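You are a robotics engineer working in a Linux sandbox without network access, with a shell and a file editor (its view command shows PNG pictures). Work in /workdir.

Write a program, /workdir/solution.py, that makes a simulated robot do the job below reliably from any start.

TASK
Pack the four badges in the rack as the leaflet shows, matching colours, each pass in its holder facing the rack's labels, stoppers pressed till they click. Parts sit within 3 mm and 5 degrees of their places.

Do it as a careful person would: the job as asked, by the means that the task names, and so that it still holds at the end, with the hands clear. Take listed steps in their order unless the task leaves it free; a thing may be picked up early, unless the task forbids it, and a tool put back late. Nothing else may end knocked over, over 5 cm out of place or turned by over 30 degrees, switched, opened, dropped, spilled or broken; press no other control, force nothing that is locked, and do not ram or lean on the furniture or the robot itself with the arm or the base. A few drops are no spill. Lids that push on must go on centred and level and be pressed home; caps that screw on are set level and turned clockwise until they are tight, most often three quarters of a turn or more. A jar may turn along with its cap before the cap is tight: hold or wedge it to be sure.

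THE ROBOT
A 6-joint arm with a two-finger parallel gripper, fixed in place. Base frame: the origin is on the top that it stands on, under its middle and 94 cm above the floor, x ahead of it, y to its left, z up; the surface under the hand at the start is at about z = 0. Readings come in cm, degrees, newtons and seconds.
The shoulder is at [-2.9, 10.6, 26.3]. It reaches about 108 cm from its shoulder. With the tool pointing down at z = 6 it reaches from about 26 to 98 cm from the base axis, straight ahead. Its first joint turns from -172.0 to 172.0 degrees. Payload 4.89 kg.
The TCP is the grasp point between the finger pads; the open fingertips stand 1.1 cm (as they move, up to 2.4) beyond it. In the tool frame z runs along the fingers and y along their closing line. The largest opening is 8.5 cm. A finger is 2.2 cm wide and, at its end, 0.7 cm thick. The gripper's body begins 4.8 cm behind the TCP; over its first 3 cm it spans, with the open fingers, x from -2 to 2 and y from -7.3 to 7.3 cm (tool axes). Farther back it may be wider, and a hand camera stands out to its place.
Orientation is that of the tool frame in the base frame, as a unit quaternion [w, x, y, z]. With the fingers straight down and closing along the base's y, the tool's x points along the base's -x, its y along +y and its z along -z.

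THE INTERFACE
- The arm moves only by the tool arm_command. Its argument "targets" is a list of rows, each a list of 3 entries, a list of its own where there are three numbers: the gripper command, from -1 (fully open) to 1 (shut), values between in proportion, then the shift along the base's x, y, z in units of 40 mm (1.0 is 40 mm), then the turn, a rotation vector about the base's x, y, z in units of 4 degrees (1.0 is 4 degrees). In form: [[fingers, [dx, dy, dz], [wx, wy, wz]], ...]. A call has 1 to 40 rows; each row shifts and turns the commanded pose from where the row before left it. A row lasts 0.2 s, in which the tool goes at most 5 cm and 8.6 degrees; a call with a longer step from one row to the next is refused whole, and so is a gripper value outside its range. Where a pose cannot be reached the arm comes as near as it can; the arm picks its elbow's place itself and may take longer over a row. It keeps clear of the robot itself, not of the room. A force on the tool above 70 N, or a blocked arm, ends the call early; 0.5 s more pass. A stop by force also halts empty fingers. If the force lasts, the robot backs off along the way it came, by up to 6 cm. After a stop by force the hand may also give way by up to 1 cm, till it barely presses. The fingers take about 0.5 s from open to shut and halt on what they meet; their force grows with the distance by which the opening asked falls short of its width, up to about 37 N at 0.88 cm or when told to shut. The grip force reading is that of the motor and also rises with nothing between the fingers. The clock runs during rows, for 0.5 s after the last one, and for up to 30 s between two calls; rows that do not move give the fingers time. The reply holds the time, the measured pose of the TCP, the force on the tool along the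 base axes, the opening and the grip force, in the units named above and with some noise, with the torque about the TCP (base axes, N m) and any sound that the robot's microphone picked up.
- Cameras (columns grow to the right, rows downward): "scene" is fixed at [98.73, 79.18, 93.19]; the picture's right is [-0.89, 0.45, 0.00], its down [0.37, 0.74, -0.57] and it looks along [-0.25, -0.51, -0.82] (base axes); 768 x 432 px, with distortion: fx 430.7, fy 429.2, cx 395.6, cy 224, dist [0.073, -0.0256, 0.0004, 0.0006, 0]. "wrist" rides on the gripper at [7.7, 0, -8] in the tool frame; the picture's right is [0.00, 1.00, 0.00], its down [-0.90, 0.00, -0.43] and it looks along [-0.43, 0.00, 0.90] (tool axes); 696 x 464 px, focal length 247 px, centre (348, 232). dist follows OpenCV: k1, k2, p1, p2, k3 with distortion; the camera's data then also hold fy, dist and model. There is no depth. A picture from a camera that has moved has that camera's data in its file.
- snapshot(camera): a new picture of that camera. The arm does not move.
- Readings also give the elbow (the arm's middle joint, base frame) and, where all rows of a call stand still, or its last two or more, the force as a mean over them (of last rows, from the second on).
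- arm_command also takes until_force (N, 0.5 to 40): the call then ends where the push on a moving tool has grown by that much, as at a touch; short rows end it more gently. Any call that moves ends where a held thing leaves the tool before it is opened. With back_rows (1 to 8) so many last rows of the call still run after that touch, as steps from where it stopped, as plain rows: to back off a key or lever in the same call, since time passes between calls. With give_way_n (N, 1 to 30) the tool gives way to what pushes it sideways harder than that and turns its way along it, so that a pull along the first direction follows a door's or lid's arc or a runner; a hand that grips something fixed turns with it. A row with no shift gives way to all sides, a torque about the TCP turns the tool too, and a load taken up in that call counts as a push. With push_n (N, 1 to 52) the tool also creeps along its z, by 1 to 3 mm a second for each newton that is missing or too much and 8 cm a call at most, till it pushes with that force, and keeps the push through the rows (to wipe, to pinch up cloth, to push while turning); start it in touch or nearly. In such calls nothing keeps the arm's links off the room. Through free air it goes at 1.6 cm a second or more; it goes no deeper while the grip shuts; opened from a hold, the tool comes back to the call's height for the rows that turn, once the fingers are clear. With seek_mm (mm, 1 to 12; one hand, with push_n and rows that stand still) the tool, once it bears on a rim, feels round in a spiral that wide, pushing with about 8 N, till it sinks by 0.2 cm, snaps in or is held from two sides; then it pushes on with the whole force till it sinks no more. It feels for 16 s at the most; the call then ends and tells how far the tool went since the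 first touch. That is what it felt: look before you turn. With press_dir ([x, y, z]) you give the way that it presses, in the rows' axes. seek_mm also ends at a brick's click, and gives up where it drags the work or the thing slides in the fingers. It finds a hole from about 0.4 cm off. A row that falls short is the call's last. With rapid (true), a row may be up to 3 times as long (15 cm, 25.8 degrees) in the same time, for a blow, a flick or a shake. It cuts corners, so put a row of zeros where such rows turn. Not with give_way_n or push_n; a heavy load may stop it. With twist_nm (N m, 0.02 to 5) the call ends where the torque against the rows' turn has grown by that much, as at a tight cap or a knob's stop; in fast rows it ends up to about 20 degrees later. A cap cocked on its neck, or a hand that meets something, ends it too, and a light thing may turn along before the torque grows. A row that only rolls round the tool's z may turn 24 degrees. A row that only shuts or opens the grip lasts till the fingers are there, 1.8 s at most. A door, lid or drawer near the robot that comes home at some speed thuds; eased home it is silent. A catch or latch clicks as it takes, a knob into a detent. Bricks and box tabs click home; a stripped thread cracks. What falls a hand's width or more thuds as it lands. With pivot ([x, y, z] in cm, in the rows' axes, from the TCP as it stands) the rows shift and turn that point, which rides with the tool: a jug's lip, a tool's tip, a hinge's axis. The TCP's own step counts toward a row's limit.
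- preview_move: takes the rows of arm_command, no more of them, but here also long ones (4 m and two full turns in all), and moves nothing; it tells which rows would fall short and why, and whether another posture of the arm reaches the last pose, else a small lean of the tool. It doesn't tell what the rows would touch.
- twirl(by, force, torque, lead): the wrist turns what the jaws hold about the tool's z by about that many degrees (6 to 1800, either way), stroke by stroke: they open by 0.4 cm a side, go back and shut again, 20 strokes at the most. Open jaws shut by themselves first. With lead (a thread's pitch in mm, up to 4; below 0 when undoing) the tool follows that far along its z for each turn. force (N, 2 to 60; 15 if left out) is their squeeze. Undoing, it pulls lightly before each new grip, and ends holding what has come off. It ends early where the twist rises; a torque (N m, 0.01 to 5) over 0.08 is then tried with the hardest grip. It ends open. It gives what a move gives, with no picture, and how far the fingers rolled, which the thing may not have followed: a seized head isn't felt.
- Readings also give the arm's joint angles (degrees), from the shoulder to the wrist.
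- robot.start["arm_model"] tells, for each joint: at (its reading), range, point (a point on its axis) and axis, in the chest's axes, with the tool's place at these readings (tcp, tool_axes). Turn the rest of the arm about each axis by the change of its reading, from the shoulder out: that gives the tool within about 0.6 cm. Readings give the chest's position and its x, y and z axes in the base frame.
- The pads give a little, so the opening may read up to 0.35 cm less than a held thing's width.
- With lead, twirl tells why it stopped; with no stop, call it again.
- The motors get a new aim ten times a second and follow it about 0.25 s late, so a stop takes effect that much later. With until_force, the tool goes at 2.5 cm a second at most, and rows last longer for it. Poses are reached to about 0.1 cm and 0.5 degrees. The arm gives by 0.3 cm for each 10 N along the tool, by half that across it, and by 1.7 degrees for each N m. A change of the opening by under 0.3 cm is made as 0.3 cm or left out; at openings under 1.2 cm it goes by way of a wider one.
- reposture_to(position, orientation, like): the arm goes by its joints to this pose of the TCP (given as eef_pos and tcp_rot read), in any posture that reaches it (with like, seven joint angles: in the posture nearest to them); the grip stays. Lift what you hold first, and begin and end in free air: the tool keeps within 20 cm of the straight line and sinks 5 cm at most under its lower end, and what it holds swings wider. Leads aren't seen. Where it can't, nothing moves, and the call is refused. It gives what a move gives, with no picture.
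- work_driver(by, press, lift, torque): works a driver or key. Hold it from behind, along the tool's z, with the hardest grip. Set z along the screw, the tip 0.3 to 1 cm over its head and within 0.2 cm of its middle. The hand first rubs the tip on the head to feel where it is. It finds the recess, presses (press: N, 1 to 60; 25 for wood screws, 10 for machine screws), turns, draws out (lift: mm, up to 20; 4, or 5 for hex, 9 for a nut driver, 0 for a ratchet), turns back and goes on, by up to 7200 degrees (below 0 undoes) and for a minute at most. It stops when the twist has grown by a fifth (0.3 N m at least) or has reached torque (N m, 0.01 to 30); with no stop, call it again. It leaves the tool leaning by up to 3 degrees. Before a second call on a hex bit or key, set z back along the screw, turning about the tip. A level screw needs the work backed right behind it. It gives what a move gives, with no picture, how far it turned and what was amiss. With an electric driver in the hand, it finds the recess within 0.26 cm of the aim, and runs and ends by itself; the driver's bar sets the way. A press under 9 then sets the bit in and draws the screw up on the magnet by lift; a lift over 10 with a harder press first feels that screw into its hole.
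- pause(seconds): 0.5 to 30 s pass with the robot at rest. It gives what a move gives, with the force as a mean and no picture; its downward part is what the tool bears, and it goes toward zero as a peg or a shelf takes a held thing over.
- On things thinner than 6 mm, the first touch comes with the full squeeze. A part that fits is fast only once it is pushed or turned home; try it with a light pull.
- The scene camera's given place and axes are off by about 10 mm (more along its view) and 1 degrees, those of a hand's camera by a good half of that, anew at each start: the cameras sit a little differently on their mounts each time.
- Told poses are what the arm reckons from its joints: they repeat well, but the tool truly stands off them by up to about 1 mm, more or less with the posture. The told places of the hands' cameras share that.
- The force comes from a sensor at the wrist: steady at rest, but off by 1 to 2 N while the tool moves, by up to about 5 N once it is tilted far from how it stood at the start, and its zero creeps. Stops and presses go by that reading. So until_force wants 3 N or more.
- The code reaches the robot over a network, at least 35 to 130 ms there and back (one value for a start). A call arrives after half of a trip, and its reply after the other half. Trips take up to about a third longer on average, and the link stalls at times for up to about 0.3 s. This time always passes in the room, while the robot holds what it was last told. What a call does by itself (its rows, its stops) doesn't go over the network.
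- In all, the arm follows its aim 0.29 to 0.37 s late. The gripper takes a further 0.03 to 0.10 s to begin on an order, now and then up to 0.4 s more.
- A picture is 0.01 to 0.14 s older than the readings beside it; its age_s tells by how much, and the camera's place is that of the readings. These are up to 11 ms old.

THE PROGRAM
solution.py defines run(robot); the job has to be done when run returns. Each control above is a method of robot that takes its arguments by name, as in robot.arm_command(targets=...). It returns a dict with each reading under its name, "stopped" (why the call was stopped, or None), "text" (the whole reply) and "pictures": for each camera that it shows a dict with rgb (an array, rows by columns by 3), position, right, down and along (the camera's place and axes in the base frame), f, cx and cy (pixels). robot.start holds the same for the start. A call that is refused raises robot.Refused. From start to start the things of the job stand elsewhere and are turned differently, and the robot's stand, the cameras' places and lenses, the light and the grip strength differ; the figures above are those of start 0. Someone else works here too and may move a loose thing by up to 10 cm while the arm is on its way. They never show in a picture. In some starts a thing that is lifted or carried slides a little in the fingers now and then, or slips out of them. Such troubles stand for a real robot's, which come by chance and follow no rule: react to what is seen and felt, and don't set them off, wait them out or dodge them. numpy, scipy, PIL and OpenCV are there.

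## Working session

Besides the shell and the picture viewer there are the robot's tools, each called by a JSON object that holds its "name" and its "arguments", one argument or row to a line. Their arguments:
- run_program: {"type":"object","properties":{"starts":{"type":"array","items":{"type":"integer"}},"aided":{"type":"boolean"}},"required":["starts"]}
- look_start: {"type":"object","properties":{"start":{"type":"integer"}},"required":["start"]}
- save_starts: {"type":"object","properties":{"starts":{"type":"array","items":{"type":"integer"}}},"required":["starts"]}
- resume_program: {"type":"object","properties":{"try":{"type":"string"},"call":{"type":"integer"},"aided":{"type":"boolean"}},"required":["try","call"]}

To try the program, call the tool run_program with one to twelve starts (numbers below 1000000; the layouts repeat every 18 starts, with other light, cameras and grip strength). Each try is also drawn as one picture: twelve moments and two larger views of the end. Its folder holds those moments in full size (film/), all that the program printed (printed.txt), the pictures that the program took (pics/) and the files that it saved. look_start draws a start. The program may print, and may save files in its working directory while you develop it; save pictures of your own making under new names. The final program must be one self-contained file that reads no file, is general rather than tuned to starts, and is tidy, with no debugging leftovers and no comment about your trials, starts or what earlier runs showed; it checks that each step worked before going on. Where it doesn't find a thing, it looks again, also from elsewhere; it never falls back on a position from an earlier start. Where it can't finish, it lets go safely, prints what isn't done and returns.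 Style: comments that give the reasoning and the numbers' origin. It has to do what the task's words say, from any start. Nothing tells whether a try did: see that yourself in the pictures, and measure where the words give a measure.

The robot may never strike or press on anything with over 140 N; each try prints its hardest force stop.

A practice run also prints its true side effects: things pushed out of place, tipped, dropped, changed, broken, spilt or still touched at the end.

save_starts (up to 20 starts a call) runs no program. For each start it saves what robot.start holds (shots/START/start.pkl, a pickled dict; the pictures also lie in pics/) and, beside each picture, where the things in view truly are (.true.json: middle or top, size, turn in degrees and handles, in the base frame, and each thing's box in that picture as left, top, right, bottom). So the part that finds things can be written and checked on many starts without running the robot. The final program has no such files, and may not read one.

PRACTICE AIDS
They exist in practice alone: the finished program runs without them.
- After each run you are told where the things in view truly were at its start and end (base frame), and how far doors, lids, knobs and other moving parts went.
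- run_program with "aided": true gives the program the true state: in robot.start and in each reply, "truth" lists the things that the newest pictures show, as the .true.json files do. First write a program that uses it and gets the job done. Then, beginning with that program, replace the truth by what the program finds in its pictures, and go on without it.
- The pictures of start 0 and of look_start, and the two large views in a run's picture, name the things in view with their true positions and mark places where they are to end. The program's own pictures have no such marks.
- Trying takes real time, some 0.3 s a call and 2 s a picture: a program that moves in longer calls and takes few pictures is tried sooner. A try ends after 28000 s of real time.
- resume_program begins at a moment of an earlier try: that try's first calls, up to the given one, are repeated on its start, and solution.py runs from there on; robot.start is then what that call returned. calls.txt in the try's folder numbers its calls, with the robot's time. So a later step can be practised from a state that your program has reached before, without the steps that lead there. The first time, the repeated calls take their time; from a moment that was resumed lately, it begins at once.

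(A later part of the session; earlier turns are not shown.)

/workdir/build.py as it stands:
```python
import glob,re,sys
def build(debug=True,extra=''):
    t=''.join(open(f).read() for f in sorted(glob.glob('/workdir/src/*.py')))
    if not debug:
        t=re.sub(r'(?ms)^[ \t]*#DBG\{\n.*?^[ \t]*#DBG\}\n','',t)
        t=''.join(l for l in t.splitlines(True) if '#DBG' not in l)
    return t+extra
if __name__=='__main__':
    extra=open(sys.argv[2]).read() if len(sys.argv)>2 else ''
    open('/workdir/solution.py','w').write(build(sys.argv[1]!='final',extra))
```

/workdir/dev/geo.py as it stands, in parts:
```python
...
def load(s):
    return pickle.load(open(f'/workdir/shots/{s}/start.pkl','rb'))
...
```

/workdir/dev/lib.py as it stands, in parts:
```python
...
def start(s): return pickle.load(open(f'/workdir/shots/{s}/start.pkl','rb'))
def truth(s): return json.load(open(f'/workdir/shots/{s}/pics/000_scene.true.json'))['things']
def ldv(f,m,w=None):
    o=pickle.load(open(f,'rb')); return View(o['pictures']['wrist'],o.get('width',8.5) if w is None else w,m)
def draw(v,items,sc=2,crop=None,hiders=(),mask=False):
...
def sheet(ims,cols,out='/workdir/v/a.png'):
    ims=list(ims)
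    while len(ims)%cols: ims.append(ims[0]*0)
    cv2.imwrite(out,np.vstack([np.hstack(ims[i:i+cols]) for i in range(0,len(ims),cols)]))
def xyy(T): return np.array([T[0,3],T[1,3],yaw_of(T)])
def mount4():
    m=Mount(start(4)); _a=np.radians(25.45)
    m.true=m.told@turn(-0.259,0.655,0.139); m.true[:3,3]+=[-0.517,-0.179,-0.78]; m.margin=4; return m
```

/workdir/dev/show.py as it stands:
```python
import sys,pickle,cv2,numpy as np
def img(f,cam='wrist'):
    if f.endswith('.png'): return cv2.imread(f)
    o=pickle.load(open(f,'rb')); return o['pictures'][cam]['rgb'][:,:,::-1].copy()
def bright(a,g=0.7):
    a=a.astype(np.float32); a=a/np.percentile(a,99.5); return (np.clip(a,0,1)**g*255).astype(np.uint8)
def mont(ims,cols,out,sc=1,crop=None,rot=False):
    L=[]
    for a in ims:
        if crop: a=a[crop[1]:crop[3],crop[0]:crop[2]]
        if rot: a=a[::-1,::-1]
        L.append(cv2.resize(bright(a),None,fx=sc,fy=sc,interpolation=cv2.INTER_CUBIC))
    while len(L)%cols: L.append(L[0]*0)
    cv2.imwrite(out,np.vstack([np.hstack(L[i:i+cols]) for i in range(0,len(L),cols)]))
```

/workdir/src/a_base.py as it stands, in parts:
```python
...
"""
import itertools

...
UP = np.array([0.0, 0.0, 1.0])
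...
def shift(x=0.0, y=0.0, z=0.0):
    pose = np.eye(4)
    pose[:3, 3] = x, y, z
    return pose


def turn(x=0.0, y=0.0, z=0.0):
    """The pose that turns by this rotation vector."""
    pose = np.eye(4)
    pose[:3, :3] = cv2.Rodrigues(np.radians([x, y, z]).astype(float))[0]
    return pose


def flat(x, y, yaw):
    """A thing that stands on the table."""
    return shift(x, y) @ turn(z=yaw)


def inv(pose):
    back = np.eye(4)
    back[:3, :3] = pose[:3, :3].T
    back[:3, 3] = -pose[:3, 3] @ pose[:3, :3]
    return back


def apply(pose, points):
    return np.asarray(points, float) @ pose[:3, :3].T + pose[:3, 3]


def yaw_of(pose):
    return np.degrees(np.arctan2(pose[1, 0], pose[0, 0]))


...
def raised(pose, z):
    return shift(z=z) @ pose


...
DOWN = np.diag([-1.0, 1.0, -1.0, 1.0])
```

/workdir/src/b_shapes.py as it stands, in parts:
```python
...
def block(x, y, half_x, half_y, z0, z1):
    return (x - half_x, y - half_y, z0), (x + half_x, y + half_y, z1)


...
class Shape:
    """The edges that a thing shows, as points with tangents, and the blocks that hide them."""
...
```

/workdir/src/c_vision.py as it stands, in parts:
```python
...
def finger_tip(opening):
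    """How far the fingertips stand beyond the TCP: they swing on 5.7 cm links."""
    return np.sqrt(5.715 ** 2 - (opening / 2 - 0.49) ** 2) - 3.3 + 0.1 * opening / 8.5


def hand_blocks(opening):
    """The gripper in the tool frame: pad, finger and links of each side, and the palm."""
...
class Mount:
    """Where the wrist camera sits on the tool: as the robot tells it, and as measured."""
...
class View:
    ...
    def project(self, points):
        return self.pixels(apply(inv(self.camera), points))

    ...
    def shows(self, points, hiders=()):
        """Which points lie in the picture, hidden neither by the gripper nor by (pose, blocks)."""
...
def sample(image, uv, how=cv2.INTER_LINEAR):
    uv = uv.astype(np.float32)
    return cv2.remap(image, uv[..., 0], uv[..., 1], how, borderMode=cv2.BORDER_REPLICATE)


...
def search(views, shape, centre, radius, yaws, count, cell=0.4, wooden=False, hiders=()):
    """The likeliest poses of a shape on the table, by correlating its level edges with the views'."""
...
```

View /workdir/v/a.png

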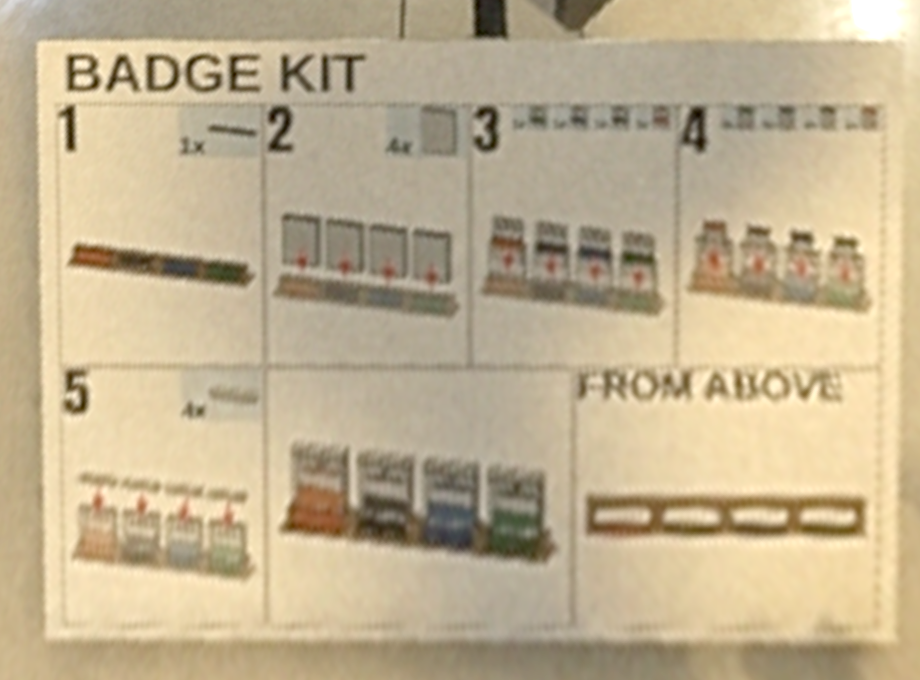

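```bash
cd /workdir/dev; cat > l2.py <<'E'
from lib import *
R=pickle.load(open('racks.pkl','rb'))
def board(pts): return [tuple(apply(turn(x=32),[(x,0,z) for x,z in e])) for e in pts]
S=Shape(board([((-21,0),(21,0)),((-21,30),(21,30)),((-21,0),(-21,30)),((21,0),(21,30)),((20,26.8),(-20,26.8)),((20,13.6),(-20,13.6)),((-6.4,7.2),(-20,7.2)),((-6.4,5.3),(-20,5.3))]),spacing=1.0)
ims=[];out={}
for s in range(18):
    m=Mount(start(s)); m.margin=25; V=[ldv(f'/workdir/data/s{s}/w{k}.pkl',m) for k in range(5)]
    r=R[s]
    ps=np.mean([t['centre'] for t in truth(s) if 'pass' in t['name']],0)
    if apply(inv(r),ps)[1]>0: r=r@turn(z=180)
    R[s]=r
    prior=r@shift(0,-28); t0=time.time()
    best=[]
    for v in V:
        if v.shows(apply(prior,S.points)).mean()<0.4: continue
        for sc,p in search([v],S,prior[:2,3],14,yaw_of(r)+np.arange(-24,25,1.5),3,cell=0.5):
            f=Fit([v],S,p,(2,2,1,0,0,3),(10,6,3,2)); best.append((f.support*f.seen,f.support,sc,f.pose,v))
    best.sort(key=lambda b:-b[0]); b=best[0]; out[s]=b[3]
    print(s,round(time.time()-t0,1),np.round(b[:3],2),xyy(inv(r)@b[3]),b[3][2,3].round(1))
    ims.append(cv2.resize(draw(b[4],[(S,b[3])],1),None,fx=.55,fy=.55,interpolation=cv2.INTER_AREA))
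sheet(ims,4); pickle.dump((R,out),open('layout.pkl','wb'))
E
python l2.py
```

```text
0 0.3 [168.28   0.71   0.72] [ -8.34 -34.3    8.  ] -1.0
1 0.3 [181.54   0.83   0.66] [ -0.97 -31.1   -1.3 ] -2.8
2 0.3 [194.01   0.78   0.75] [  3.25 -34.39  -0.85] -1.3
3 0.3 [205.     0.9    0.79] [ -4.49 -30.42   1.63] -1.0
4 0.1 [213.46   0.88   0.72] [  1.02 -27.49  -3.79] -0.4
5 0.2 [179.79   0.77   0.65] [ -3.65 -31.57   1.1 ] -3.4
6 0.3 [208.3    0.86   0.79] [ -6.6  -32.83   1.12] -1.0
7 0.2 [190.     0.95   0.67] [  3.55 -33.93  -1.9 ] -0.9
8 0.2 [185.74   0.79   0.74] [ -1.49 -34.16  -0.22] -2.0
9 0.2 [212.83   0.85   0.78] [  6.43 -32.47  -5.72] -2.5
10 0.3 [158.9    0.85   0.69] [  9.85 -34.31  -2.2 ] 0.4
11 0.3 [174.36   0.8    0.63] [ -0.76 -34.     1.14] -2.4
12 0.1 [195.85   0.78   0.72] [ -1.86 -34.48   2.49] -0.6
13 0.2 [177.47   0.79   0.69] [ 10.32 -32.09  -0.93] -1.7
14 0.2 [224.     0.9    0.85] [  2.33 -30.76   9.47] -0.4
15 0.3 [203.07   0.81   0.8 ] [ -4.72 -32.32   6.26] -1.2
16 0.2 [191.28   0.95   0.68] [  6.74 -33.65  -3.5 ] -2.3
17 0.3 [87.35  0.35  0.65] [-11.83 -26.57   2.47] 0.4
```

View /workdir/v/a.png

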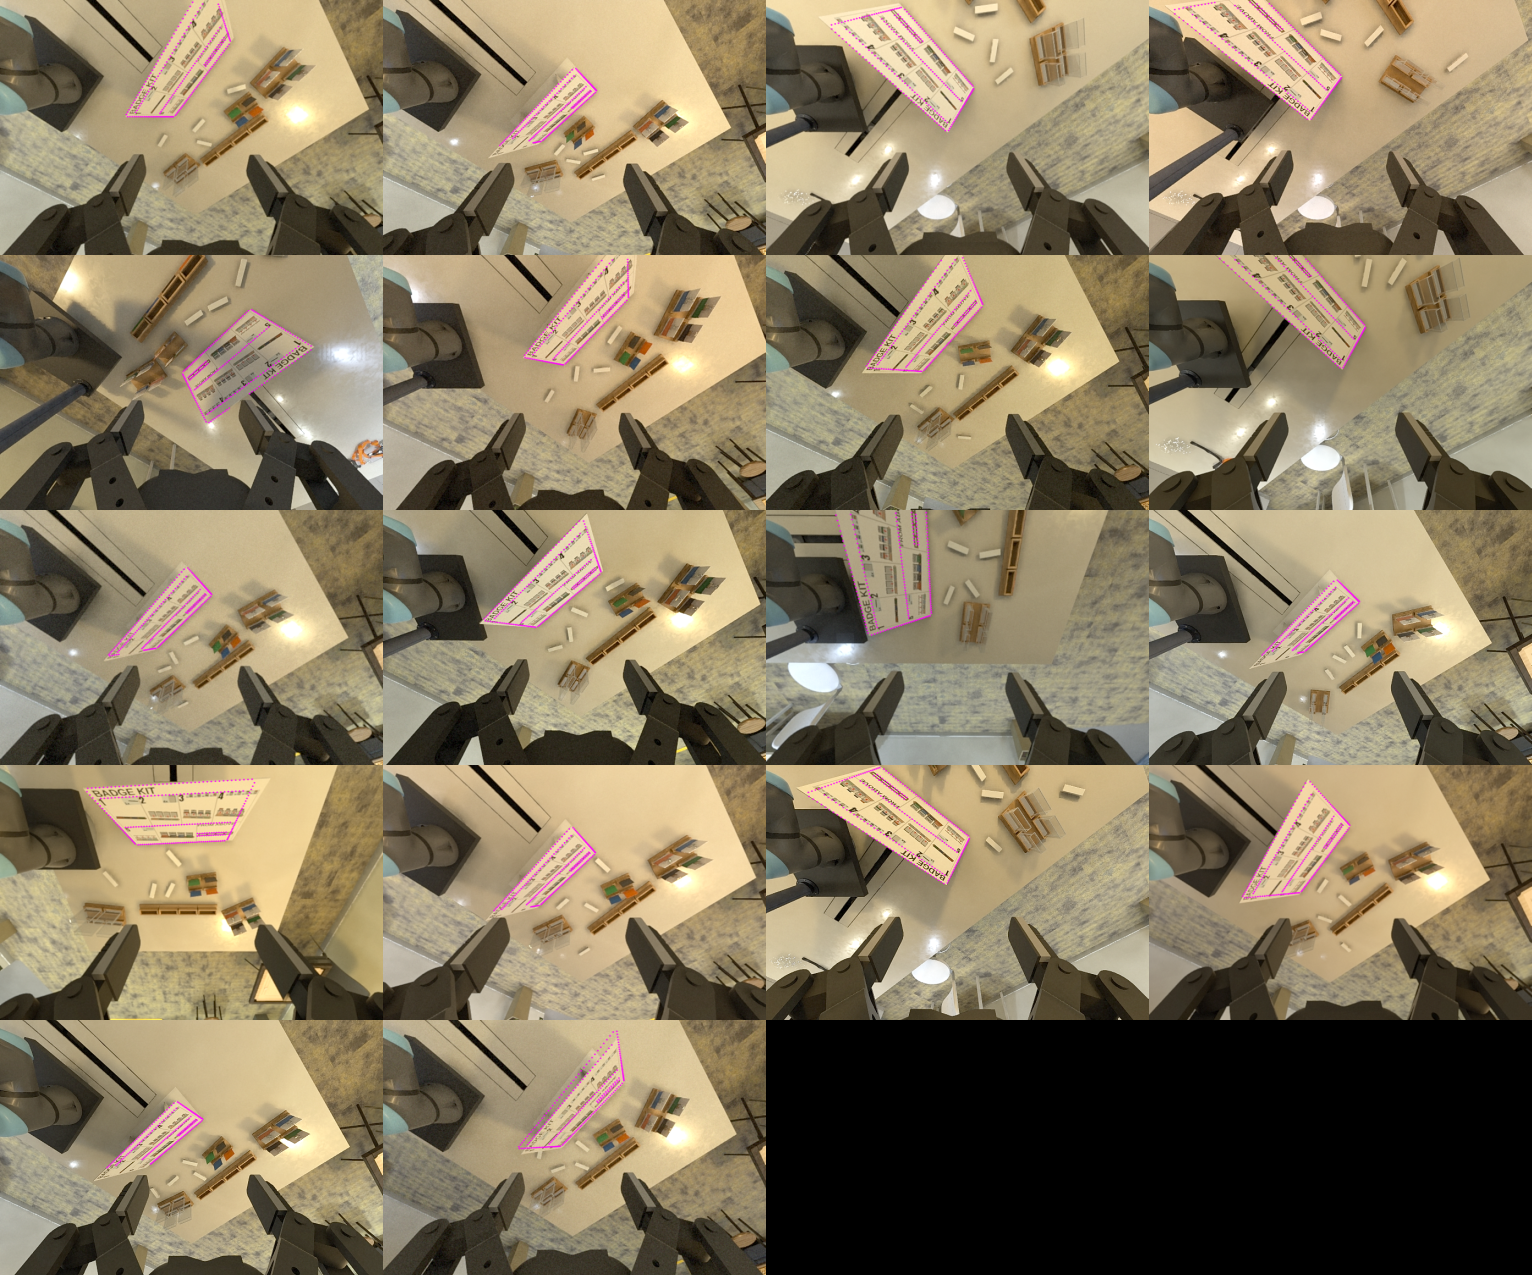

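```bash
cd /workdir/dev; python - <<'E'
from lib import *
for s in (0,4,9,12):
    st=start(s); print(s,st['chest position'],st['chest axes'],st['joint angles'],st['eef_pos'],st['tcp_rot'])
print(json.dumps(start(0)['arm_model']))
print([ (start(s)['chest position'], start(s)['eef_pos']) for s in range(18)])
print(start(0)['text'])
E
```

```text
0 [-0.01, 0.01, 26.31] [[1.0, -0.0002, 0.0], [0.0002, 1.0, 0.0], [0.0, 0.0, 1.0]] [40.0, 1.7, 0.0, 115.6, 117.3, 90.0, 40.0] [32.71, 39.92, 26.61] [0.0, 0.0, 1.0, 0.0]
4 [-0.02, -0.02, 26.31] [[1.0, 0.0, 0.0], [0.0, 1.0, 0.0], [0.0, 0.0, 1.0]] [-73.0, -6.0, 0.0, 114.1, 108.1, 90.0, -72.9] [31.37, -37.03, 32.21] [0.0, 0.0, 1.0, 0.0]
9 [-0.01, -0.01, 26.31] [[1.0, 0.0, 0.0], [0.0, 1.0, 0.0], [0.0, 0.0, 1.0]] [-88.0, 0.2, 0.0, 116.8, 116.9, 90.0, -88.0] [20.98, -44.58, 26.87] [0.0, 0.0, 1.0, 0.0]
12 [0.0, 0.01, 26.31] [[1.0, -0.0002, 0.0], [0.0002, 1.0, 0.0], [0.0, 0.0, 1.0]] [-4.5, 9.9, 0.0, 93.6, 103.5, 90.0, -4.5] [62.32, 8.99, 34.8] [0.0, 0.0, 1.0, 0.0]
{"at": [40.02, 1.7, 0.0, 115.6, 117.34, 90.0, 39.99], "range": [[-170.0, 170.0], [-95.0, 112.0], [0.0, 0.0], [2.0, 164.0], [-66.0, 273.0], [-170.0, 170.0], [-175.0, 175.0]], "point": [[6.0, 0.0, 0.0], [-2.87, 10.57, 0.0], [-2.87, 10.57, 0.0], [6.51, 1.34, 42.48], [33.19, 23.75, 24.51], [25.02, 33.47, 24.51], [32.69, 39.91, 14.52]], "axis": [[0.0, 0.0, 1.0], [-0.6431, 0.7658, 0.0], [0.0, 0.0, 0.0], [-0.6431, 0.7658, 0.0], [0.6431, -0.7658, 0.0], [-0.7658, -0.6431, -0.0009], [0.0007, 0.0005, -1.0]], "slides": [false, false, false, false, false, false, false], "tcp": [32.7, 39.92, 0.32], "tool_axes": [[-1.0, -0.0005, -0.0007], [-0.0005, 1.0, 0.0005], [0.0007, 0.0005, -1.0]]}
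[([-0.01, 0.01, 26.31], [32.71, 39.92, 26.61]), ([-0.02, 0.03, 26.29], [58.44, -19.88, 33.36]), ([0.0, -0.0, 26.29], [44.36, -12.43, 29.79]), ([-0.01, 0.02, 26.31], [54.46, -32.65, 32.94]), ([-0.02, -0.02, 26.31], [31.37, -37.03, 32.21]), ([-0.0, 0.01, 26.31], [54.08, 7.96, 32.09]), ([-0.0, 0.0, 26.31], [59.54, -15.27, 25.03]), ([0.01, -0.01, 26.3], [35.1, 38.15, 32.79]), ([-0.0, 0.0, 26.31], [45.26, 14.73, 26.42]), ([-0.01, -0.01, 26.31], [20.98, -44.58, 26.87]), ([-0.01, -0.01, 26.32], [41.64, -46.6, 27.35]), ([-0.0, -0.02, 26.29], [48.23, -40.58, 31.36]), ([0.0, 0.01, 26.31], [62.32, 8.99, 34.8]), ([-0.01, 0.0, 26.3], [63.12, -0.07, 24.46]), ([-0.02, -0.0, 26.31], [47.9, 18.24, 30.09]), ([-0.0, -0.0, 26.3], [41.0, -26.83, 34.53]), ([-0.01, 0.0, 26.28], [55.4, 16.43, 29.3]), ([-0.01, -0.01, 26.29], [38.52, -20.89, 25.11])]
clock: 0.0
eef_pos: [32.71, 39.92, 26.61]
tcp_rot: [0.0, 0.0, 1.0, 0.0]
wrist_force: [0.0, 0.0, 0.0]
ft_torque: [0.0, 0.0, 0.0]
width: 8.51
grasp_force: 0.1
joint angles: [40.0, 1.7, 0.0, 115.6, 117.3, 90.0, 40.0]
elbow: [6.49, 1.29, 68.8]
chest position: [-0.01, 0.01, 26.31]
chest axes: [[1.0, -0.0002, 0.0], [0.0002, 1.0, 0.0], [0.0, 0.0, 1.0]]
```

```bash
cd /workdir/dev; python - <<'E'
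from lib import *
m=mount4()
V=[ldv(f'/workdir/data/s4/w{k}.pkl',m) for k in range(5)]
ims=[]
for z0 in (2,6):
  for k in (0,2,4):
    y,x=np.mgrid[30:-30:-0.15,-30:30:0.15]
    im=bright(sample(V[k].rgb[:,:,::-1].copy(),V[k].project(np.dstack([x,y,0*x+z0]))),0.5)
    for g in range(-30,30,10):
        p=int((g+30)/0.15); im[p,::4]=(0,255,0); im[::4,p]=(0,255,0)
    ims.append(im)
sheet(ims,3)
print([t['centre'] for t in truth(12) if 'stopper' in t['name']])
E
```

```text
[[28.2, 41.1, 0.9], [28.5, 32.4, 0.9], [22.2, 12.4, 0.9], [12.1, 43.8, 0.9]]
```

View /workdir/v/a.png

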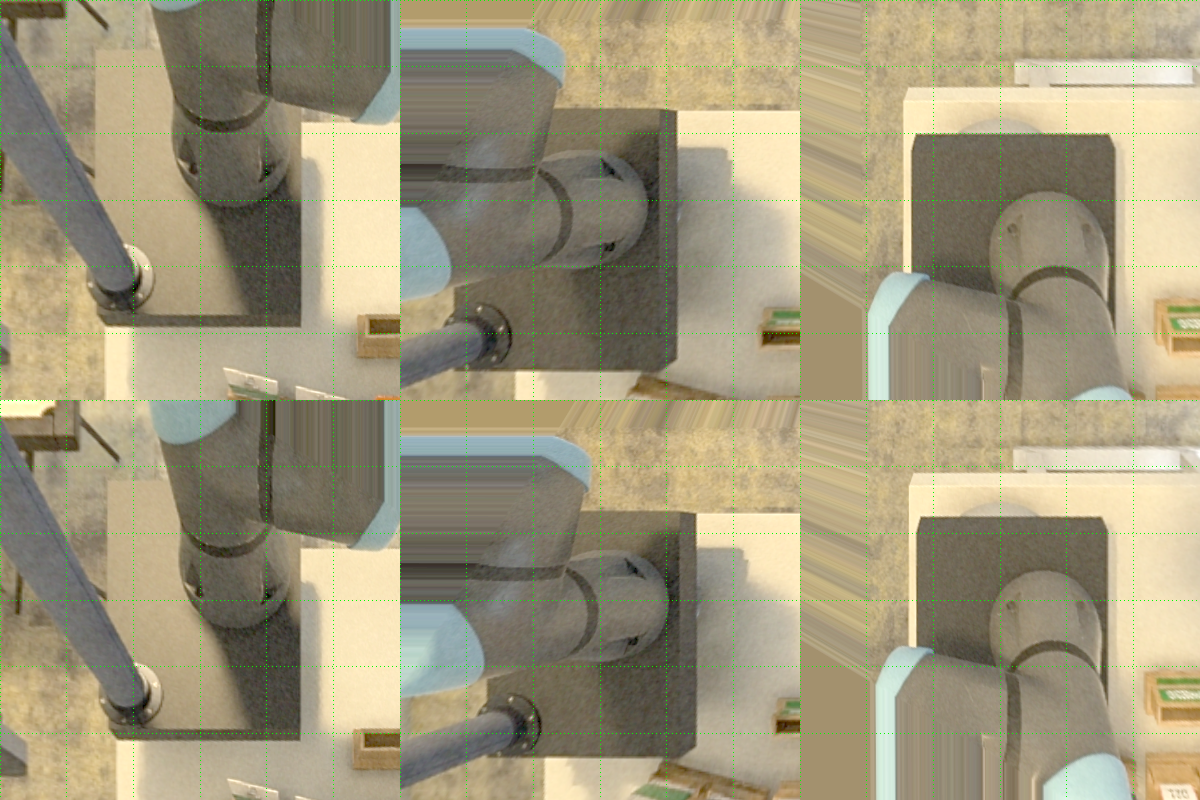

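```bash
cd /workdir; cat > src/d_reach.py <<'E'

# ------------------------------------------------------------------------------- reaching

# The arm's build, read off robot.start["arm_model"]: where its first two axes cross, its
# links' lengths and the ranges of its six joints, each less a few degrees.
SHOULDER = np.array([6.0, 0.0, 26.3])
UPPER_ARM, FOREARM, WRIST_SIDE, WRIST_OUT, HAND = 42.5, 39.2, 13.4, 10.0, 24.2
JOINT_RANGES = np.array([(-165, 165), (-90, 107), (10, 160), (-60, 268), (25, 155), (-170, 170)])


def cross(a, b):
    return np.array([a[1] * b[2] - a[2] * b[1], a[2] * b[0] - a[0] * b[2], a[0] * b[1] - a[1] * b[0]])


def forward(joints):
    """The tool's pose at these joint angles, and the links as (from, to, radius)."""
    base, shoulder, elbow, pitch, swing, roll = np.radians(joints)
    out = np.array([np.cos(base), np.sin(base), 0])
    side = cross(UP, out)
    bend = SHOULDER + UPPER_ARM * (out * np.sin(shoulder) + UP * np.cos(shoulder))
    wrist = bend + FOREARM * (out * np.sin(shoulder + elbow) + UP * np.cos(shoulder + elbow))
    link = out * np.cos(shoulder + elbow - pitch) - UP * np.sin(shoulder + elbow - pitch)
    z = side * np.cos(swing) + cross(side, link) * np.sin(swing)
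    x = -link * np.cos(roll) + cross(link, z) * np.sin(roll)
    knuckle = wrist + WRIST_SIDE * side + WRIST_OUT * link
    tool = shift(*knuckle + HAND * z)
    tool[:3, :3] = np.c_[x, cross(z, x), z]
    return tool, [(SHOULDER + 13.8 * side, bend + 13.8 * side, 5.5), (bend, bend + 15 * side, 6.0),
                  (bend, wrist, 4.3), (wrist - 1.3 * side, wrist + WRIST_SIDE * side, 4.3),
                  (knuckle - 12 * link, knuckle, 4.3), (knuckle - 2 * z, knuckle + 13.5 * z, 4.3)]


def inverse(tool):
    """The joint angles for a tool pose, elbow up as at the start; None if it is out of reach."""
    x, z = tool[:3, 0], tool[:3, 2]
    knuckle = tool[:3, 3] - HAND * z - SHOULDER
    radius = np.hypot(*knuckle[:2])
    if radius < WRIST_SIDE + 3:
        return None
    base = np.arctan2(knuckle[1], knuckle[0]) - np.arcsin(WRIST_SIDE / radius)
    out = np.array([np.cos(base), np.sin(base), 0])
    side = cross(UP, out)
    link = cross(z, side) / max(np.linalg.norm(cross(z, side)), 1e-9)
    a, b = (knuckle - WRIST_OUT * link) @ out, (knuckle - WRIST_OUT * link)[2]
    elbow = np.arccos(np.clip((a * a + b * b - UPPER_ARM ** 2 - FOREARM ** 2) / (2 * UPPER_ARM * FOREARM), -1, 1))
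    shoulder = np.arctan2(a, b) - np.arctan2(FOREARM * np.sin(elbow), UPPER_ARM + FOREARM * np.cos(elbow))
    joints = np.degrees([base, shoulder, elbow, shoulder + elbow - np.arctan2(-link[2], link @ out),
                         np.arccos(z @ side), np.arctan2(x @ cross(link, z), -x @ link)])
    return joints if ((joints > JOINT_RANGES[:, 0]) & (joints < JOINT_RANGES[:, 1])).all() else None


def filled(blocks, spacing):
    """Points all through the blocks."""
    return np.array([p for low, high in blocks for p in itertools.product(
        *(np.linspace(a, b, 1 + int(np.ceil((b - a) / spacing))) for a, b in zip(low, high)))])


@functools.lru_cache(maxsize=None)
def hand_balls(opening):
    """The gripper and its camera as balls (x, y, z, radius) in the tool frame."""
    points = filled(hand_blocks(opening), 2.2)
    radius = np.where(points[:, 2] > -2.5, 0.0, 0.4)    # nothing to spare at the fingertips
    return np.vstack([np.c_[points, radius], [8.5, 0, -9.5, 3.8], [5.0, 0, -11.0, 3.5]])


# The robot's own plate and the mast on it, measured in pictures, and the table.
FIXTURES = [(np.eye(4), [block(0, -4, 15.5, 19, 0, 10.3), block(-9, -16, 5, 5, 0, 120),
                         block(0, 0, 300, 300, -9, 0)])]


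class Room:
    """What the arm has to keep clear of, as (pose, blocks)."""

    def __init__(self, things):
        things = [(inv(pose), b) for pose, blocks in [*FIXTURES, *things] for b in blocks]
        self.turns = np.array([back[:3, :3].T for back, _ in things])
        self.middles = np.array([np.mean(b, 0) - back[:3, 3] for back, b in things])[:, None]
        self.halves = np.array([np.subtract(b[1], b[0]) / 2 for _, b in things])[:, None]

    def clearance(self, joints, opening, load=()):
        """The least distance from the arm, and from the points of its load, to anything."""
        tool, links = forward(joints)
        hand = np.vstack([hand_balls(opening), *(np.r_[point, 0] for point in load)])
        hand[:, :3] = apply(tool, hand[:, :3])
        balls = np.vstack([hand] + [np.c_[np.linspace(a, b, 2 + int(np.linalg.norm(b - a) / 3)),
                                          np.full(2 + int(np.linalg.norm(b - a) / 3), radius)]
                                    for a, b, radius in links])
        outside = np.abs(balls[:, :3] @ self.turns - self.middles) - self.halves
        distance = np.linalg.norm(np.maximum(outside, 0), axis=2) + np.minimum(outside.max(2), 0)
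        column = np.linalg.norm(hand[:, :3] - np.c_[np.tile(SHOULDER[:2], (len(hand), 1)),
                                                    hand[:, 2].clip(0, 28)], axis=1) - 8
        return min((distance - balls[:, 3]).min(), (column - hand[:, 3]).min())

    def admits(self, tools, opening, spare=0.3):
        """Whether the arm reaches all these tool poses in one posture, touching nothing."""
        joints = [inverse(tool) for tool in tools]
        return (all(q is not None for q in joints) and np.ptp(joints, axis=0)[5] < 150
                and all(self.clearance(q, opening) > spare for q in joints))
E
sed -i 's/^import itertools/import functools\nimport itertools/' src/a_base.py
cd dev; cat > f1.py <<'E'
from lib import *
R,LF=pickle.load(open('layout.pkl','rb'))
LF[17]=R[17]@flat(-11,-32,2)
LEAF=[block(0,-4-4*k,22,4.5,0,6.4*(k+1)+0.3) for k in range(4)]
LEAF=[block(0,-(2*k+20)/2,22,(20-2*k)/2+0.3,0,3.2*(k+1)+0.3) for k in range(8)]
def parts(s):
    out=[]
    for t in truth(s):
        kind=[k for k in ('stopper','sleeve','bundle','pass') if k in t['name']][0]
        out.append((kind,t['name'],shift(t['centre'][0],t['centre'][1],t['foot_top_z'][0])@turn(z=t['yaw']+180),t['size']))
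    return out
def grasp(h,opening,depth,lean,flip,edge=False):
    return shift(z=h-depth)@turn(z=90*edge)@turn(y=lean)@turn(z=180*flip)@DOWN@shift(z=-finger_tip(0.1))
if __name__=='__main__':
  q=inverse(shift(50,10,20)@turn(10,20,30)@DOWN); print(q, forward(q)[0]-shift(50,10,20)@turn(10,20,30)@DOWN)
  for s in range(18):
    P=parts(s); lf=LF[s].copy(); lf[2,3]=0; t0=time.time(); line=[]
    for i,(kind,name,pose,size) in enumerate(P):
        others=[(p,[block(0,0,z[0]/2,max(z[1]/2,.5),0,z[2])]) for j,(k,n,p,z) in enumerate(P) if j!=i]
        room=Room(others+[(lf,LEAF),(R[s],[block(0,0,21.2,1.8,0,13 if kind!='sleeve' else 4)])])
        room2=Room(others+[(lf,LEAF)])
        op={'sleeve':4.5,'stopper':4.5}.get(kind,2.5); dep={'sleeve':2.4,'bundle':1.0,'pass':0.95,'stopper':0.95}[kind]
        col=[k for k,ws in enumerate((('orange','visitor'),('black','staff'),('blue','contractor'),('green','press'))) if any(w in name for w in ws)]
        best=None;pickonly=None
        for edge in ((0,1) if kind=='bundle' else (0,)):
          for lean in sorted(range(-65,66,5),key=abs):
            for flip in (0,1):
                g=grasp(size[2],op,dep-(abs(np.sin(np.radians(lean)))*1.1 if kind=='stopper' else 0),lean,flip,edge)
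                lift=13 if kind!='stopper' else 4
                if not room.admits([raised(pose@g,z) for z in (0,3,lift)],8.5 if edge else op): continue
                if pickonly is None: pickonly=(lean,edge)
                zs={'sleeve':(1.2,5),'bundle':(4,13.5),'pass':(6.4,13.5),'stopper':(12.2,14.5)}[kind]
                for sym in ((0,180) if not col else (0,)):
                  for k in (col or range(4)):
                    if room2.admits([R[s]@shift(POCKET_X[k],0,z)@turn(z=sym)@g for z in zs],op): best=best or (lean,edge)
            if best: break
          if best: break
        r=np.hypot(pose[0,3]-6,pose[1,3])
        if best!=(0,0): line.append(f'{kind}{col or ""} r{r:.0f} both={best} pick={pickonly}')
    room2=Room([(lf,LEAF)])
    need=[min([abs(l) for l in range(-60,61,5) for f in (0,1) if room2.admits([R[s]@shift(x,0,13.5)@grasp(10.4,2.5,1,l,f)],2.5)] or [99]) for x in POCKET_X]
    print(s,round(time.time()-t0,1),'pockets',need,*line,sep='\n     ' if line else ' ')
E
python f1.py
```

```text
[ -5.68  13.33 109.91 101.24  87.86 -36.47] [[ 0. -0.  0.  0.]
 [-0.  0. -0. -0.]
 [-0. -0.  0.  0.]
 [ 0.  0.  0.  0.]]
0
     0.5
     pockets
     [0, 0, 0, 0]
     bundle[3] r95 both=(20, 0) pick=(20, 0)
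     stopper r72 both=(-20, 0) pick=(-20, 0)
1
     0.6
     pockets
     [0, 0, 0, 0]
     bundle[0] r90 both=(5, 0) pick=(5, 0)
     bundle[1] r98 both=(50, 0) pick=(50, 0)
     bundle[2] r94 both=(25, 0) pick=(25, 0)
     bundle[3] r102 both=(-35, 1) pick=(-35, 1)
     stopper r73 both=(-35, 0) pick=(-35, 0)
     stopper r58 both=(-5, 0) pick=(-5, 0)
     stopper r69 both=(-5, 0) pick=(-5, 0)
2
     0.4
     pockets
     [0, 0, 0, 0]
     sleeve r98 both=None pick=None
     sleeve r94 both=None pick=None
     sleeve r91 both=(-10, 0) pick=(-10, 0)
3
     0.5
     pockets
     [0, 0, 0, 0]
     sleeve r88 both=None pick=None
     sleeve r79 both=(-10, 0) pick=(-10, 0)
     sleeve r84 both=None pick=None
     sleeve r75 both=None pick=None
     stopper r46 both=(-5, 0) pick=(-5, 0)
     stopper r102 both=None pick=None
4
     0.5
     pockets
     [0, 0, 0, 0]
     bundle[2] r38 both=(10, 0) pick=(10, 0)
     bundle[3] r30 both=(10, 0) pick=(10, 0)
5
     0.5
     pockets
     [0, 0, 0, 15]
     bundle[0] r92 both=(25, 0) pick=(25, 0)
     bundle[1] r100 both=(-30, 1) pick=(-30, 1)
     bundle[2] r96 both=(40, 0) pick=(40, 0)
     bundle[3] r104 both=(-40, 1) pick=(-40, 1)
     pass[3] r76 both=(15, 0) pick=(0, 0)
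     stopper r71 both=(-15, 0) pick=(-15, 0)
6
     0.5
     pockets
     [0, 0, 0, 0]
     bundle[3] r93 both=(20, 0) pick=(20, 0)
7
     0.5
     pockets
     [0, 0, 0, 0]
     sleeve r95 both=(-30, 0) pick=(-30, 0)
     sleeve r91 both=(-10, 0) pick=(-10, 0)
     bundle[1] r89 both=(5, 0) pick=(5, 0)
     bundle[3] r92 both=(25, 0) pick=(25, 0)
     stopper r102 both=None pick=None
8
     0.6
     pockets
     [0, 0, 0, 0]
     bundle[3] r92 both=(10, 0) pick=(10, 0)
9
     0.7
     pockets
     [0, 0, 0, 0]
     bundle[0] r95 both=(30, 0) pick=(30, 0)
     bundle[1] r102 both=(-35, 1) pick=(-35, 1)
     bundle[2] r99 both=(-25, 1) pick=(-25, 1)
     bundle[3] r107 both=None pick=None
     stopper r70 both=None pick=None
10
     0.8
     pockets
     [0, 0, 0, 0]
     bundle[2] r93 both=(10, 0) pick=(10, 0)
     bundle[3] r95 both=(15, 0) pick=(15, 0)
11
     0.8
     pockets
     [0, 0, 0, 0]
     bundle[2] r92 both=(10, 0) pick=(10, 0)
     bundle[3] r95 both=(15, 0) pick=(15, 0)
12
     0.7
     pockets
     [0, 0, 0, 0]
     bundle[3] r94 both=(20, 0) pick=(20, 0)
     stopper r20 both=(-20, 0) pick=(-20, 0)
13
     0.7
     pockets
     [0, 0, 0, 10]
     bundle[0] r91 both=(10, 0) pick=(10, 0)
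     pass[0] r82 both=(5, 0) pick=(5, 0)
     bundle[1] r97 both=(25, 0) pick=(25, 0)
     bundle[2] r99 both=(30, 0) pick=(30, 0)
     bundle[3] r104 both=None pick=None
     pass[3] r72 both=(10, 0) pick=(0, 0)
     stopper r66 both=(-5, 0) pick=(-5, 0)
14
     0.7
     pockets
     [0, 0, 0, 0]
     sleeve r87 both=(-15, 0) pick=(-15, 0)
     sleeve r82 both=(-5, 0) pick=(-5, 0)
     stopper r98 both=None pick=None
15
     0.5
     pockets
     [0, 0, 0, 0]
     bundle[3] r92 both=(10, 0) pick=(10, 0)
16
     0.5
     pockets
     [0, 0, 0, 0]
     bundle[1] r94 both=(20, 0) pick=(20, 0)
     bundle[2] r94 both=(20, 0) pick=(20, 0)
     bundle[3] r100 both=(40, 0) pick=(40, 0)
17
     0.5
     pockets
     [0, 0, 0, 0]
     bundle[1] r94 both=(-10, 1) pick=(-10, 1)
     bundle[3] r96 both=(-15, 1) pick=(-15, 1)
```

```bash
cd /workdir/dev; cat > f2.py <<'E'
from f1 import *
def plan(s):
    P=parts(s); im=np.full((460,460,3),255,np.uint8); sc=3.2
    c0=np.array([R[s][0,3]-12,R[s][1,3]*0.9])
    def px(p): p=np.atleast_2d(p); return np.c_[230+(p[:,0]-c0[0])*sc,230-(p[:,1]-c0[1])*sc].round().astype(np.int32)
    def rect(T,hx,hy,col,y0=0): cv2.polylines(im,[px(apply(T,[(-hx,y0-hy,0),(hx,y0-hy,0),(hx,y0+hy,0),(-hx,y0+hy,0)]))],True,col,1,cv2.LINE_AA)
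    rect(R[s],21.2,3.2,(0,80,160)); rect(LF[s],21,8,(120,120,120),-8); rect(np.eye(4),15,18,(0,0,0),-4)
    for r in (80,90,100): cv2.circle(im,tuple(px(np.array([6,0]))[0].tolist()),int(r*sc),(200,200,200),1)
    for k,n,p,z in P: rect(p,z[0]/2,z[1]/2,(200,0,0) if k!='stopper' else (0,0,200))
    for k,h in (('sleeve',(10.3,6.3)),('bundle',(9.3,5.8)),('pass',(7.3,4.35))):
        T=[p for kk,n,p,z in P if kk==k]; c=T[0].copy(); c[:3,3]=np.mean([t[:3,3] for t in T],0); rect(c,*h,(0,140,0))
    cv2.putText(im,str(s),(5,20),0,0.7,(0,0,0)); im[-1]=0; im[:,-1]=0
    return im
sheet([plan(s) for s in (1,2,3,5,7,9,13,14,12)],3)
for s,i in ((3,0),(3,2),(3,3),(2,0),(2,1)):
    k,n,p,z=parts(s)[i]
    for flip in (0,1):
        q=inverse(p@grasp(11.6,4.5,2.4,0,flip)); print(s,n,p[:2,3],q, None if q is None else Room([(LF[s],LEAF)]).clearance(q,4.5))
E
python f2.py
```

```text
3 clear badge sleeve [ 68.7 -61.6] [-53.26  64.71  36.56 101.27  90.    20.74] -0.6589858026934383
3 clear badge sleeve [ 68.7 -61.6] [ -53.26   64.71   36.56  101.27   90.   -159.26] -0.6589858026934383
3 visitor pass [65.6 -2.4] [-15.29  27.77 105.97 133.74  90.    77.71] 8.515922482497995
3 visitor pass [65.6 -2.4] [ -15.29   27.77  105.97  133.74   90.   -102.29] 8.515922482497995
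3 clear badge sleeve [ 65.8 -51.4] [-50.46  49.66  66.07 115.72  90.    23.54] 0.5115244953229157
3 clear badge sleeve [ 65.8 -51.4] [ -50.46   49.66   66.07  115.72   90.   -156.46] 0.5115244953229157
2 clear badge sleeve [103.5   6.9] None None
2 clear badge sleeve [103.5   6.9] None None
2 orange lanyard bundle [52.4 59.2] [ 41.65  44.98  74.95 119.94  90.    66.65] 10.409027989925939
2 orange lanyard bundle [52.4 59.2] [  41.65   44.98   74.95  119.94   90.   -113.35] 10.409027989925939
```

View /workdir/v/a.png

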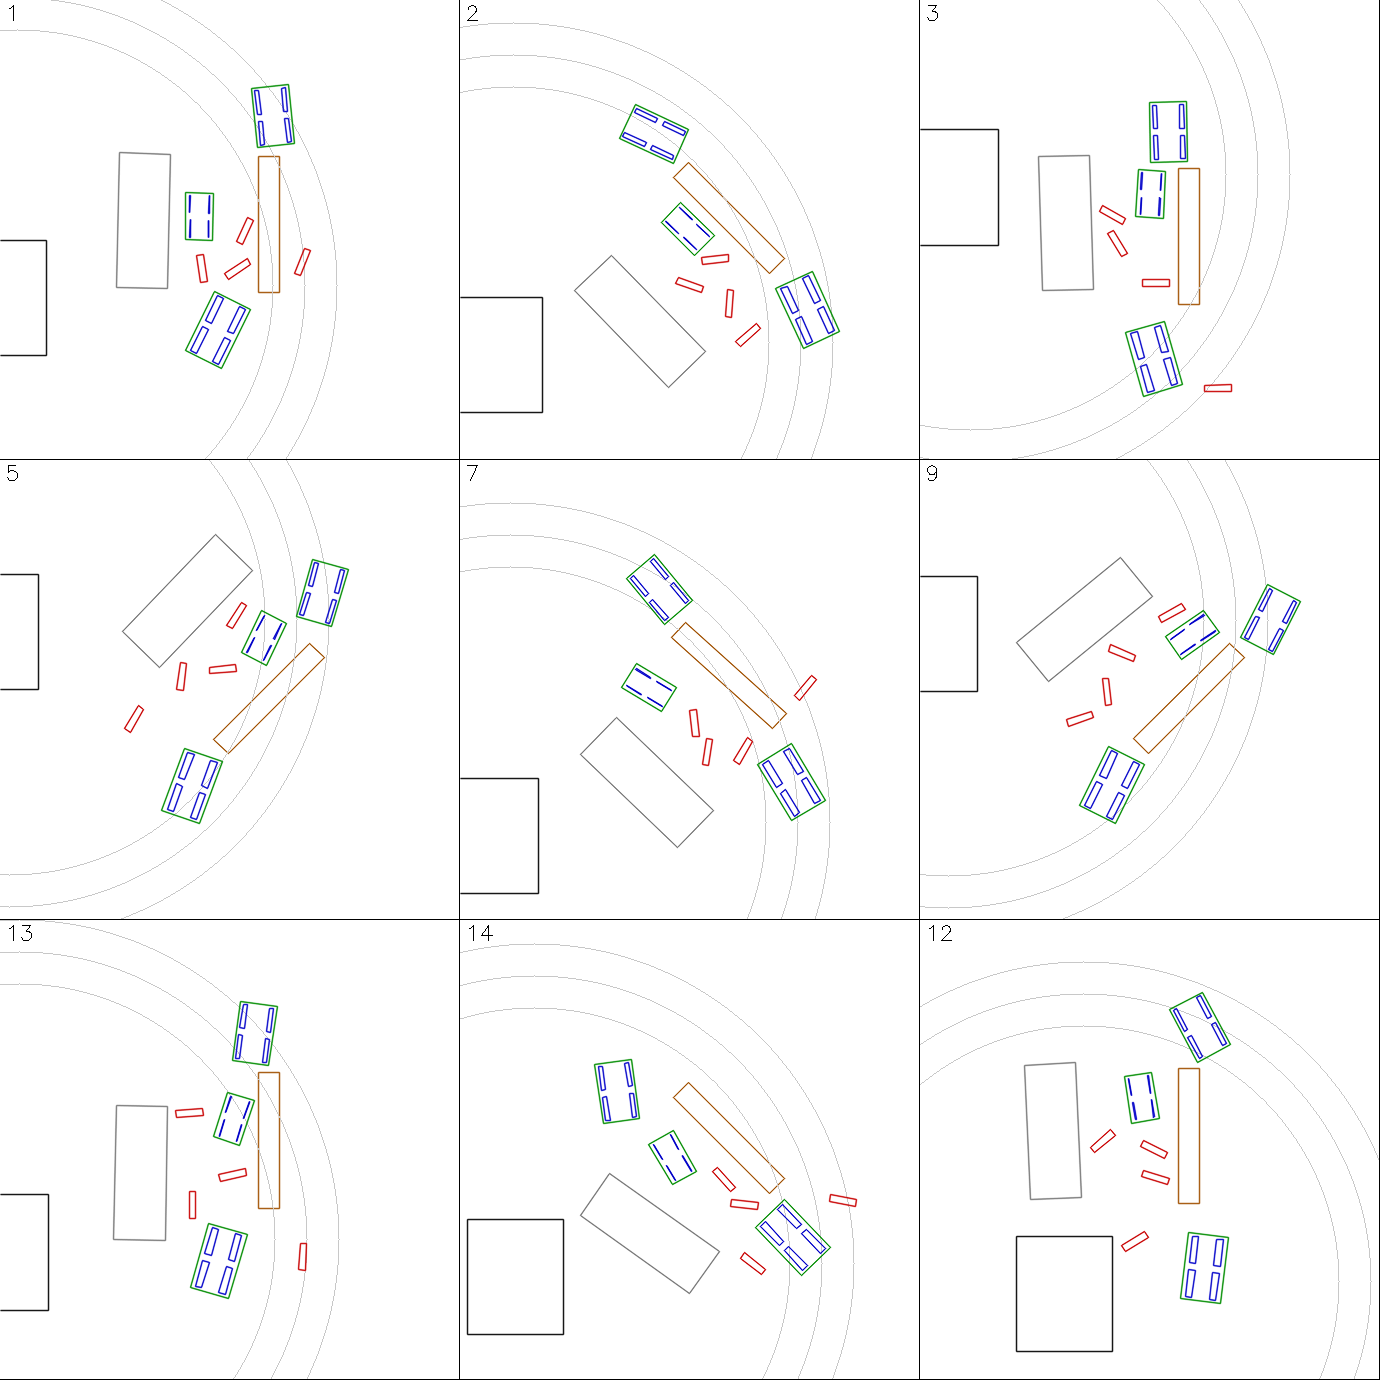

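```bash
cd /workdir; python - <<'E'
s=open('src/d_reach.py').read()
s=s.replace("bend + 13.8 * side, 5.5), (bend, bend + 15 * side, 6.0),\n                  (bend, wrist, 4.3), (wrist - 1.3 * side, wrist + WRIST_SIDE * side, 4.3),\n                  (knuckle - 12 * link, knuckle, 4.3), (knuckle - 2 * z, knuckle + 13.5 * z, 4.3)]",
"bend + 13.8 * side, 5.0), (bend + 2 * side, bend + 15 * side, 5.8),\n                  (bend, wrist, 3.9), (wrist - 1.3 * side, wrist + WRIST_SIDE * side, 4.0),\n                  (knuckle - 12 * link, knuckle, 4.0), (knuckle - 2 * z, knuckle + 13.5 * z, 4.0)]")
open('src/d_reach.py','w').write(s)
E
cd dev; cat > f3.py <<'E'
from f1 import *
def leaf(s):
    lf=LF[s].copy(); lf[2,3]=0
    return [(lf@turn(x=32),[block(0,-0.2,21.3,0.3,0,30)]),(lf,[block(0,-13,14,7,0,9)])]
def stands(s):
    P=parts(s); out={}
    for k,h in (('sleeve',(10.3,6.3)),('bundle',(9.3,5.8)),('pass',(7.3,4.35))):
        T=[p for kk,n,p,z in P if kk==k]; c=T[0].copy(); c[:3,3]=np.mean([t[:3,3] for t in T],0); c[2,3]=0; out[k]=(c,[block(0,0,*h,0,3.0)])
    return out
if __name__=='__main__':
  for s in range(18):
    P=parts(s); line=[]
    for i,(kind,name,pose,size) in enumerate(P):
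      order=['sleeve','bundle','pass','stopper']; o=order.index(kind)
      for early in ((0,1) if kind=='stopper' else (0,)):
        others=[(p,[block(0,0,z[0]/2,max(z[1]/2,.5),0,z[2])]) for j,(k,n,p,z) in enumerate(P) if j!=i and (early or order.index(k)>=o)]
        room=Room(others+leaf(s)+list(stands(s).values())+[(R[s],[block(0,0,21.2,3.2,0,1.2),block(0,0,20.5,1.8,0,4),block(0,0,20,1.1,0,14 if kind!='sleeve' and not early else 4)])])
        op={'sleeve':4.5,'stopper':4.0}.get(kind,2.5); dep={'sleeve':2.4,'bundle':1.0,'pass':0.95,'stopper':0.95}[kind]
        best=None
        for al in ((0,20,-20,40,-40) if kind=='stopper' else (0,)):
          for lean in sorted(range(-65,66,5),key=abs):
            for flip in (0,1):
                g=turn(z=al)@grasp(size[2],op,dep-(abs(np.sin(np.radians(lean)))*1.1 if kind=='stopper' else 0),lean,flip)
                lift=13 if kind!='stopper' else 4
                if room.admits([raised(pose@g,z) for z in (0,3,lift)],op if al==0 else 7): best=(lean,al)
            if best: break
          if best: break
        r=np.hypot(pose[0,3]-6,pose[1,3])
        if best==(0,0): break
        line.append(f'{kind}{"(early)"*early} r{r:.0f} {best}')
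    print(s,*line,sep='; ')
E
python f3.py
```

```text
0; bundle r95 (20, 0)
1; bundle r90 (5, 0); bundle r98 (50, 0); bundle r94 (25, 0); bundle r102 None; stopper r73 (-20, 0)
2; sleeve r98 None; sleeve r94 None; sleeve r91 (-10, 0)
3; stopper r102 None; stopper(early) r102 None
4; bundle r38 (10, 0); bundle r30 (10, 0)
5; bundle r92 (25, 0); bundle r100 None; bundle r96 (40, 0); bundle r104 None
6; bundle r93 (20, 0)
7; sleeve r95 (-30, 0); sleeve r91 (-10, 0); bundle r89 (5, 0); bundle r92 (25, 0); stopper r102 (30, -20); stopper(early) r102 (35, 0)
8; bundle r92 (10, 0)
9; bundle r95 (30, 0); bundle r102 None; bundle r99 (50, 0); bundle r107 None
10; bundle r93 (10, 0); bundle r95 (15, 0)
11; bundle r92 (10, 0); bundle r95 (15, 0)
12; bundle r94 (20, 0); stopper r20 (-20, 0); stopper(early) r20 (-20, 0)
13; bundle r91 (10, 0); bundle r97 (25, 0); bundle r99 (30, 0); bundle r104 (50, 0)
14; stopper r98 None; stopper(early) r98 None
15; bundle r92 (10, 0)
16; bundle r94 (20, 0); bundle r94 (20, 0); bundle r100 (40, 0)
17; bundle r94 None; bundle r96 None
```

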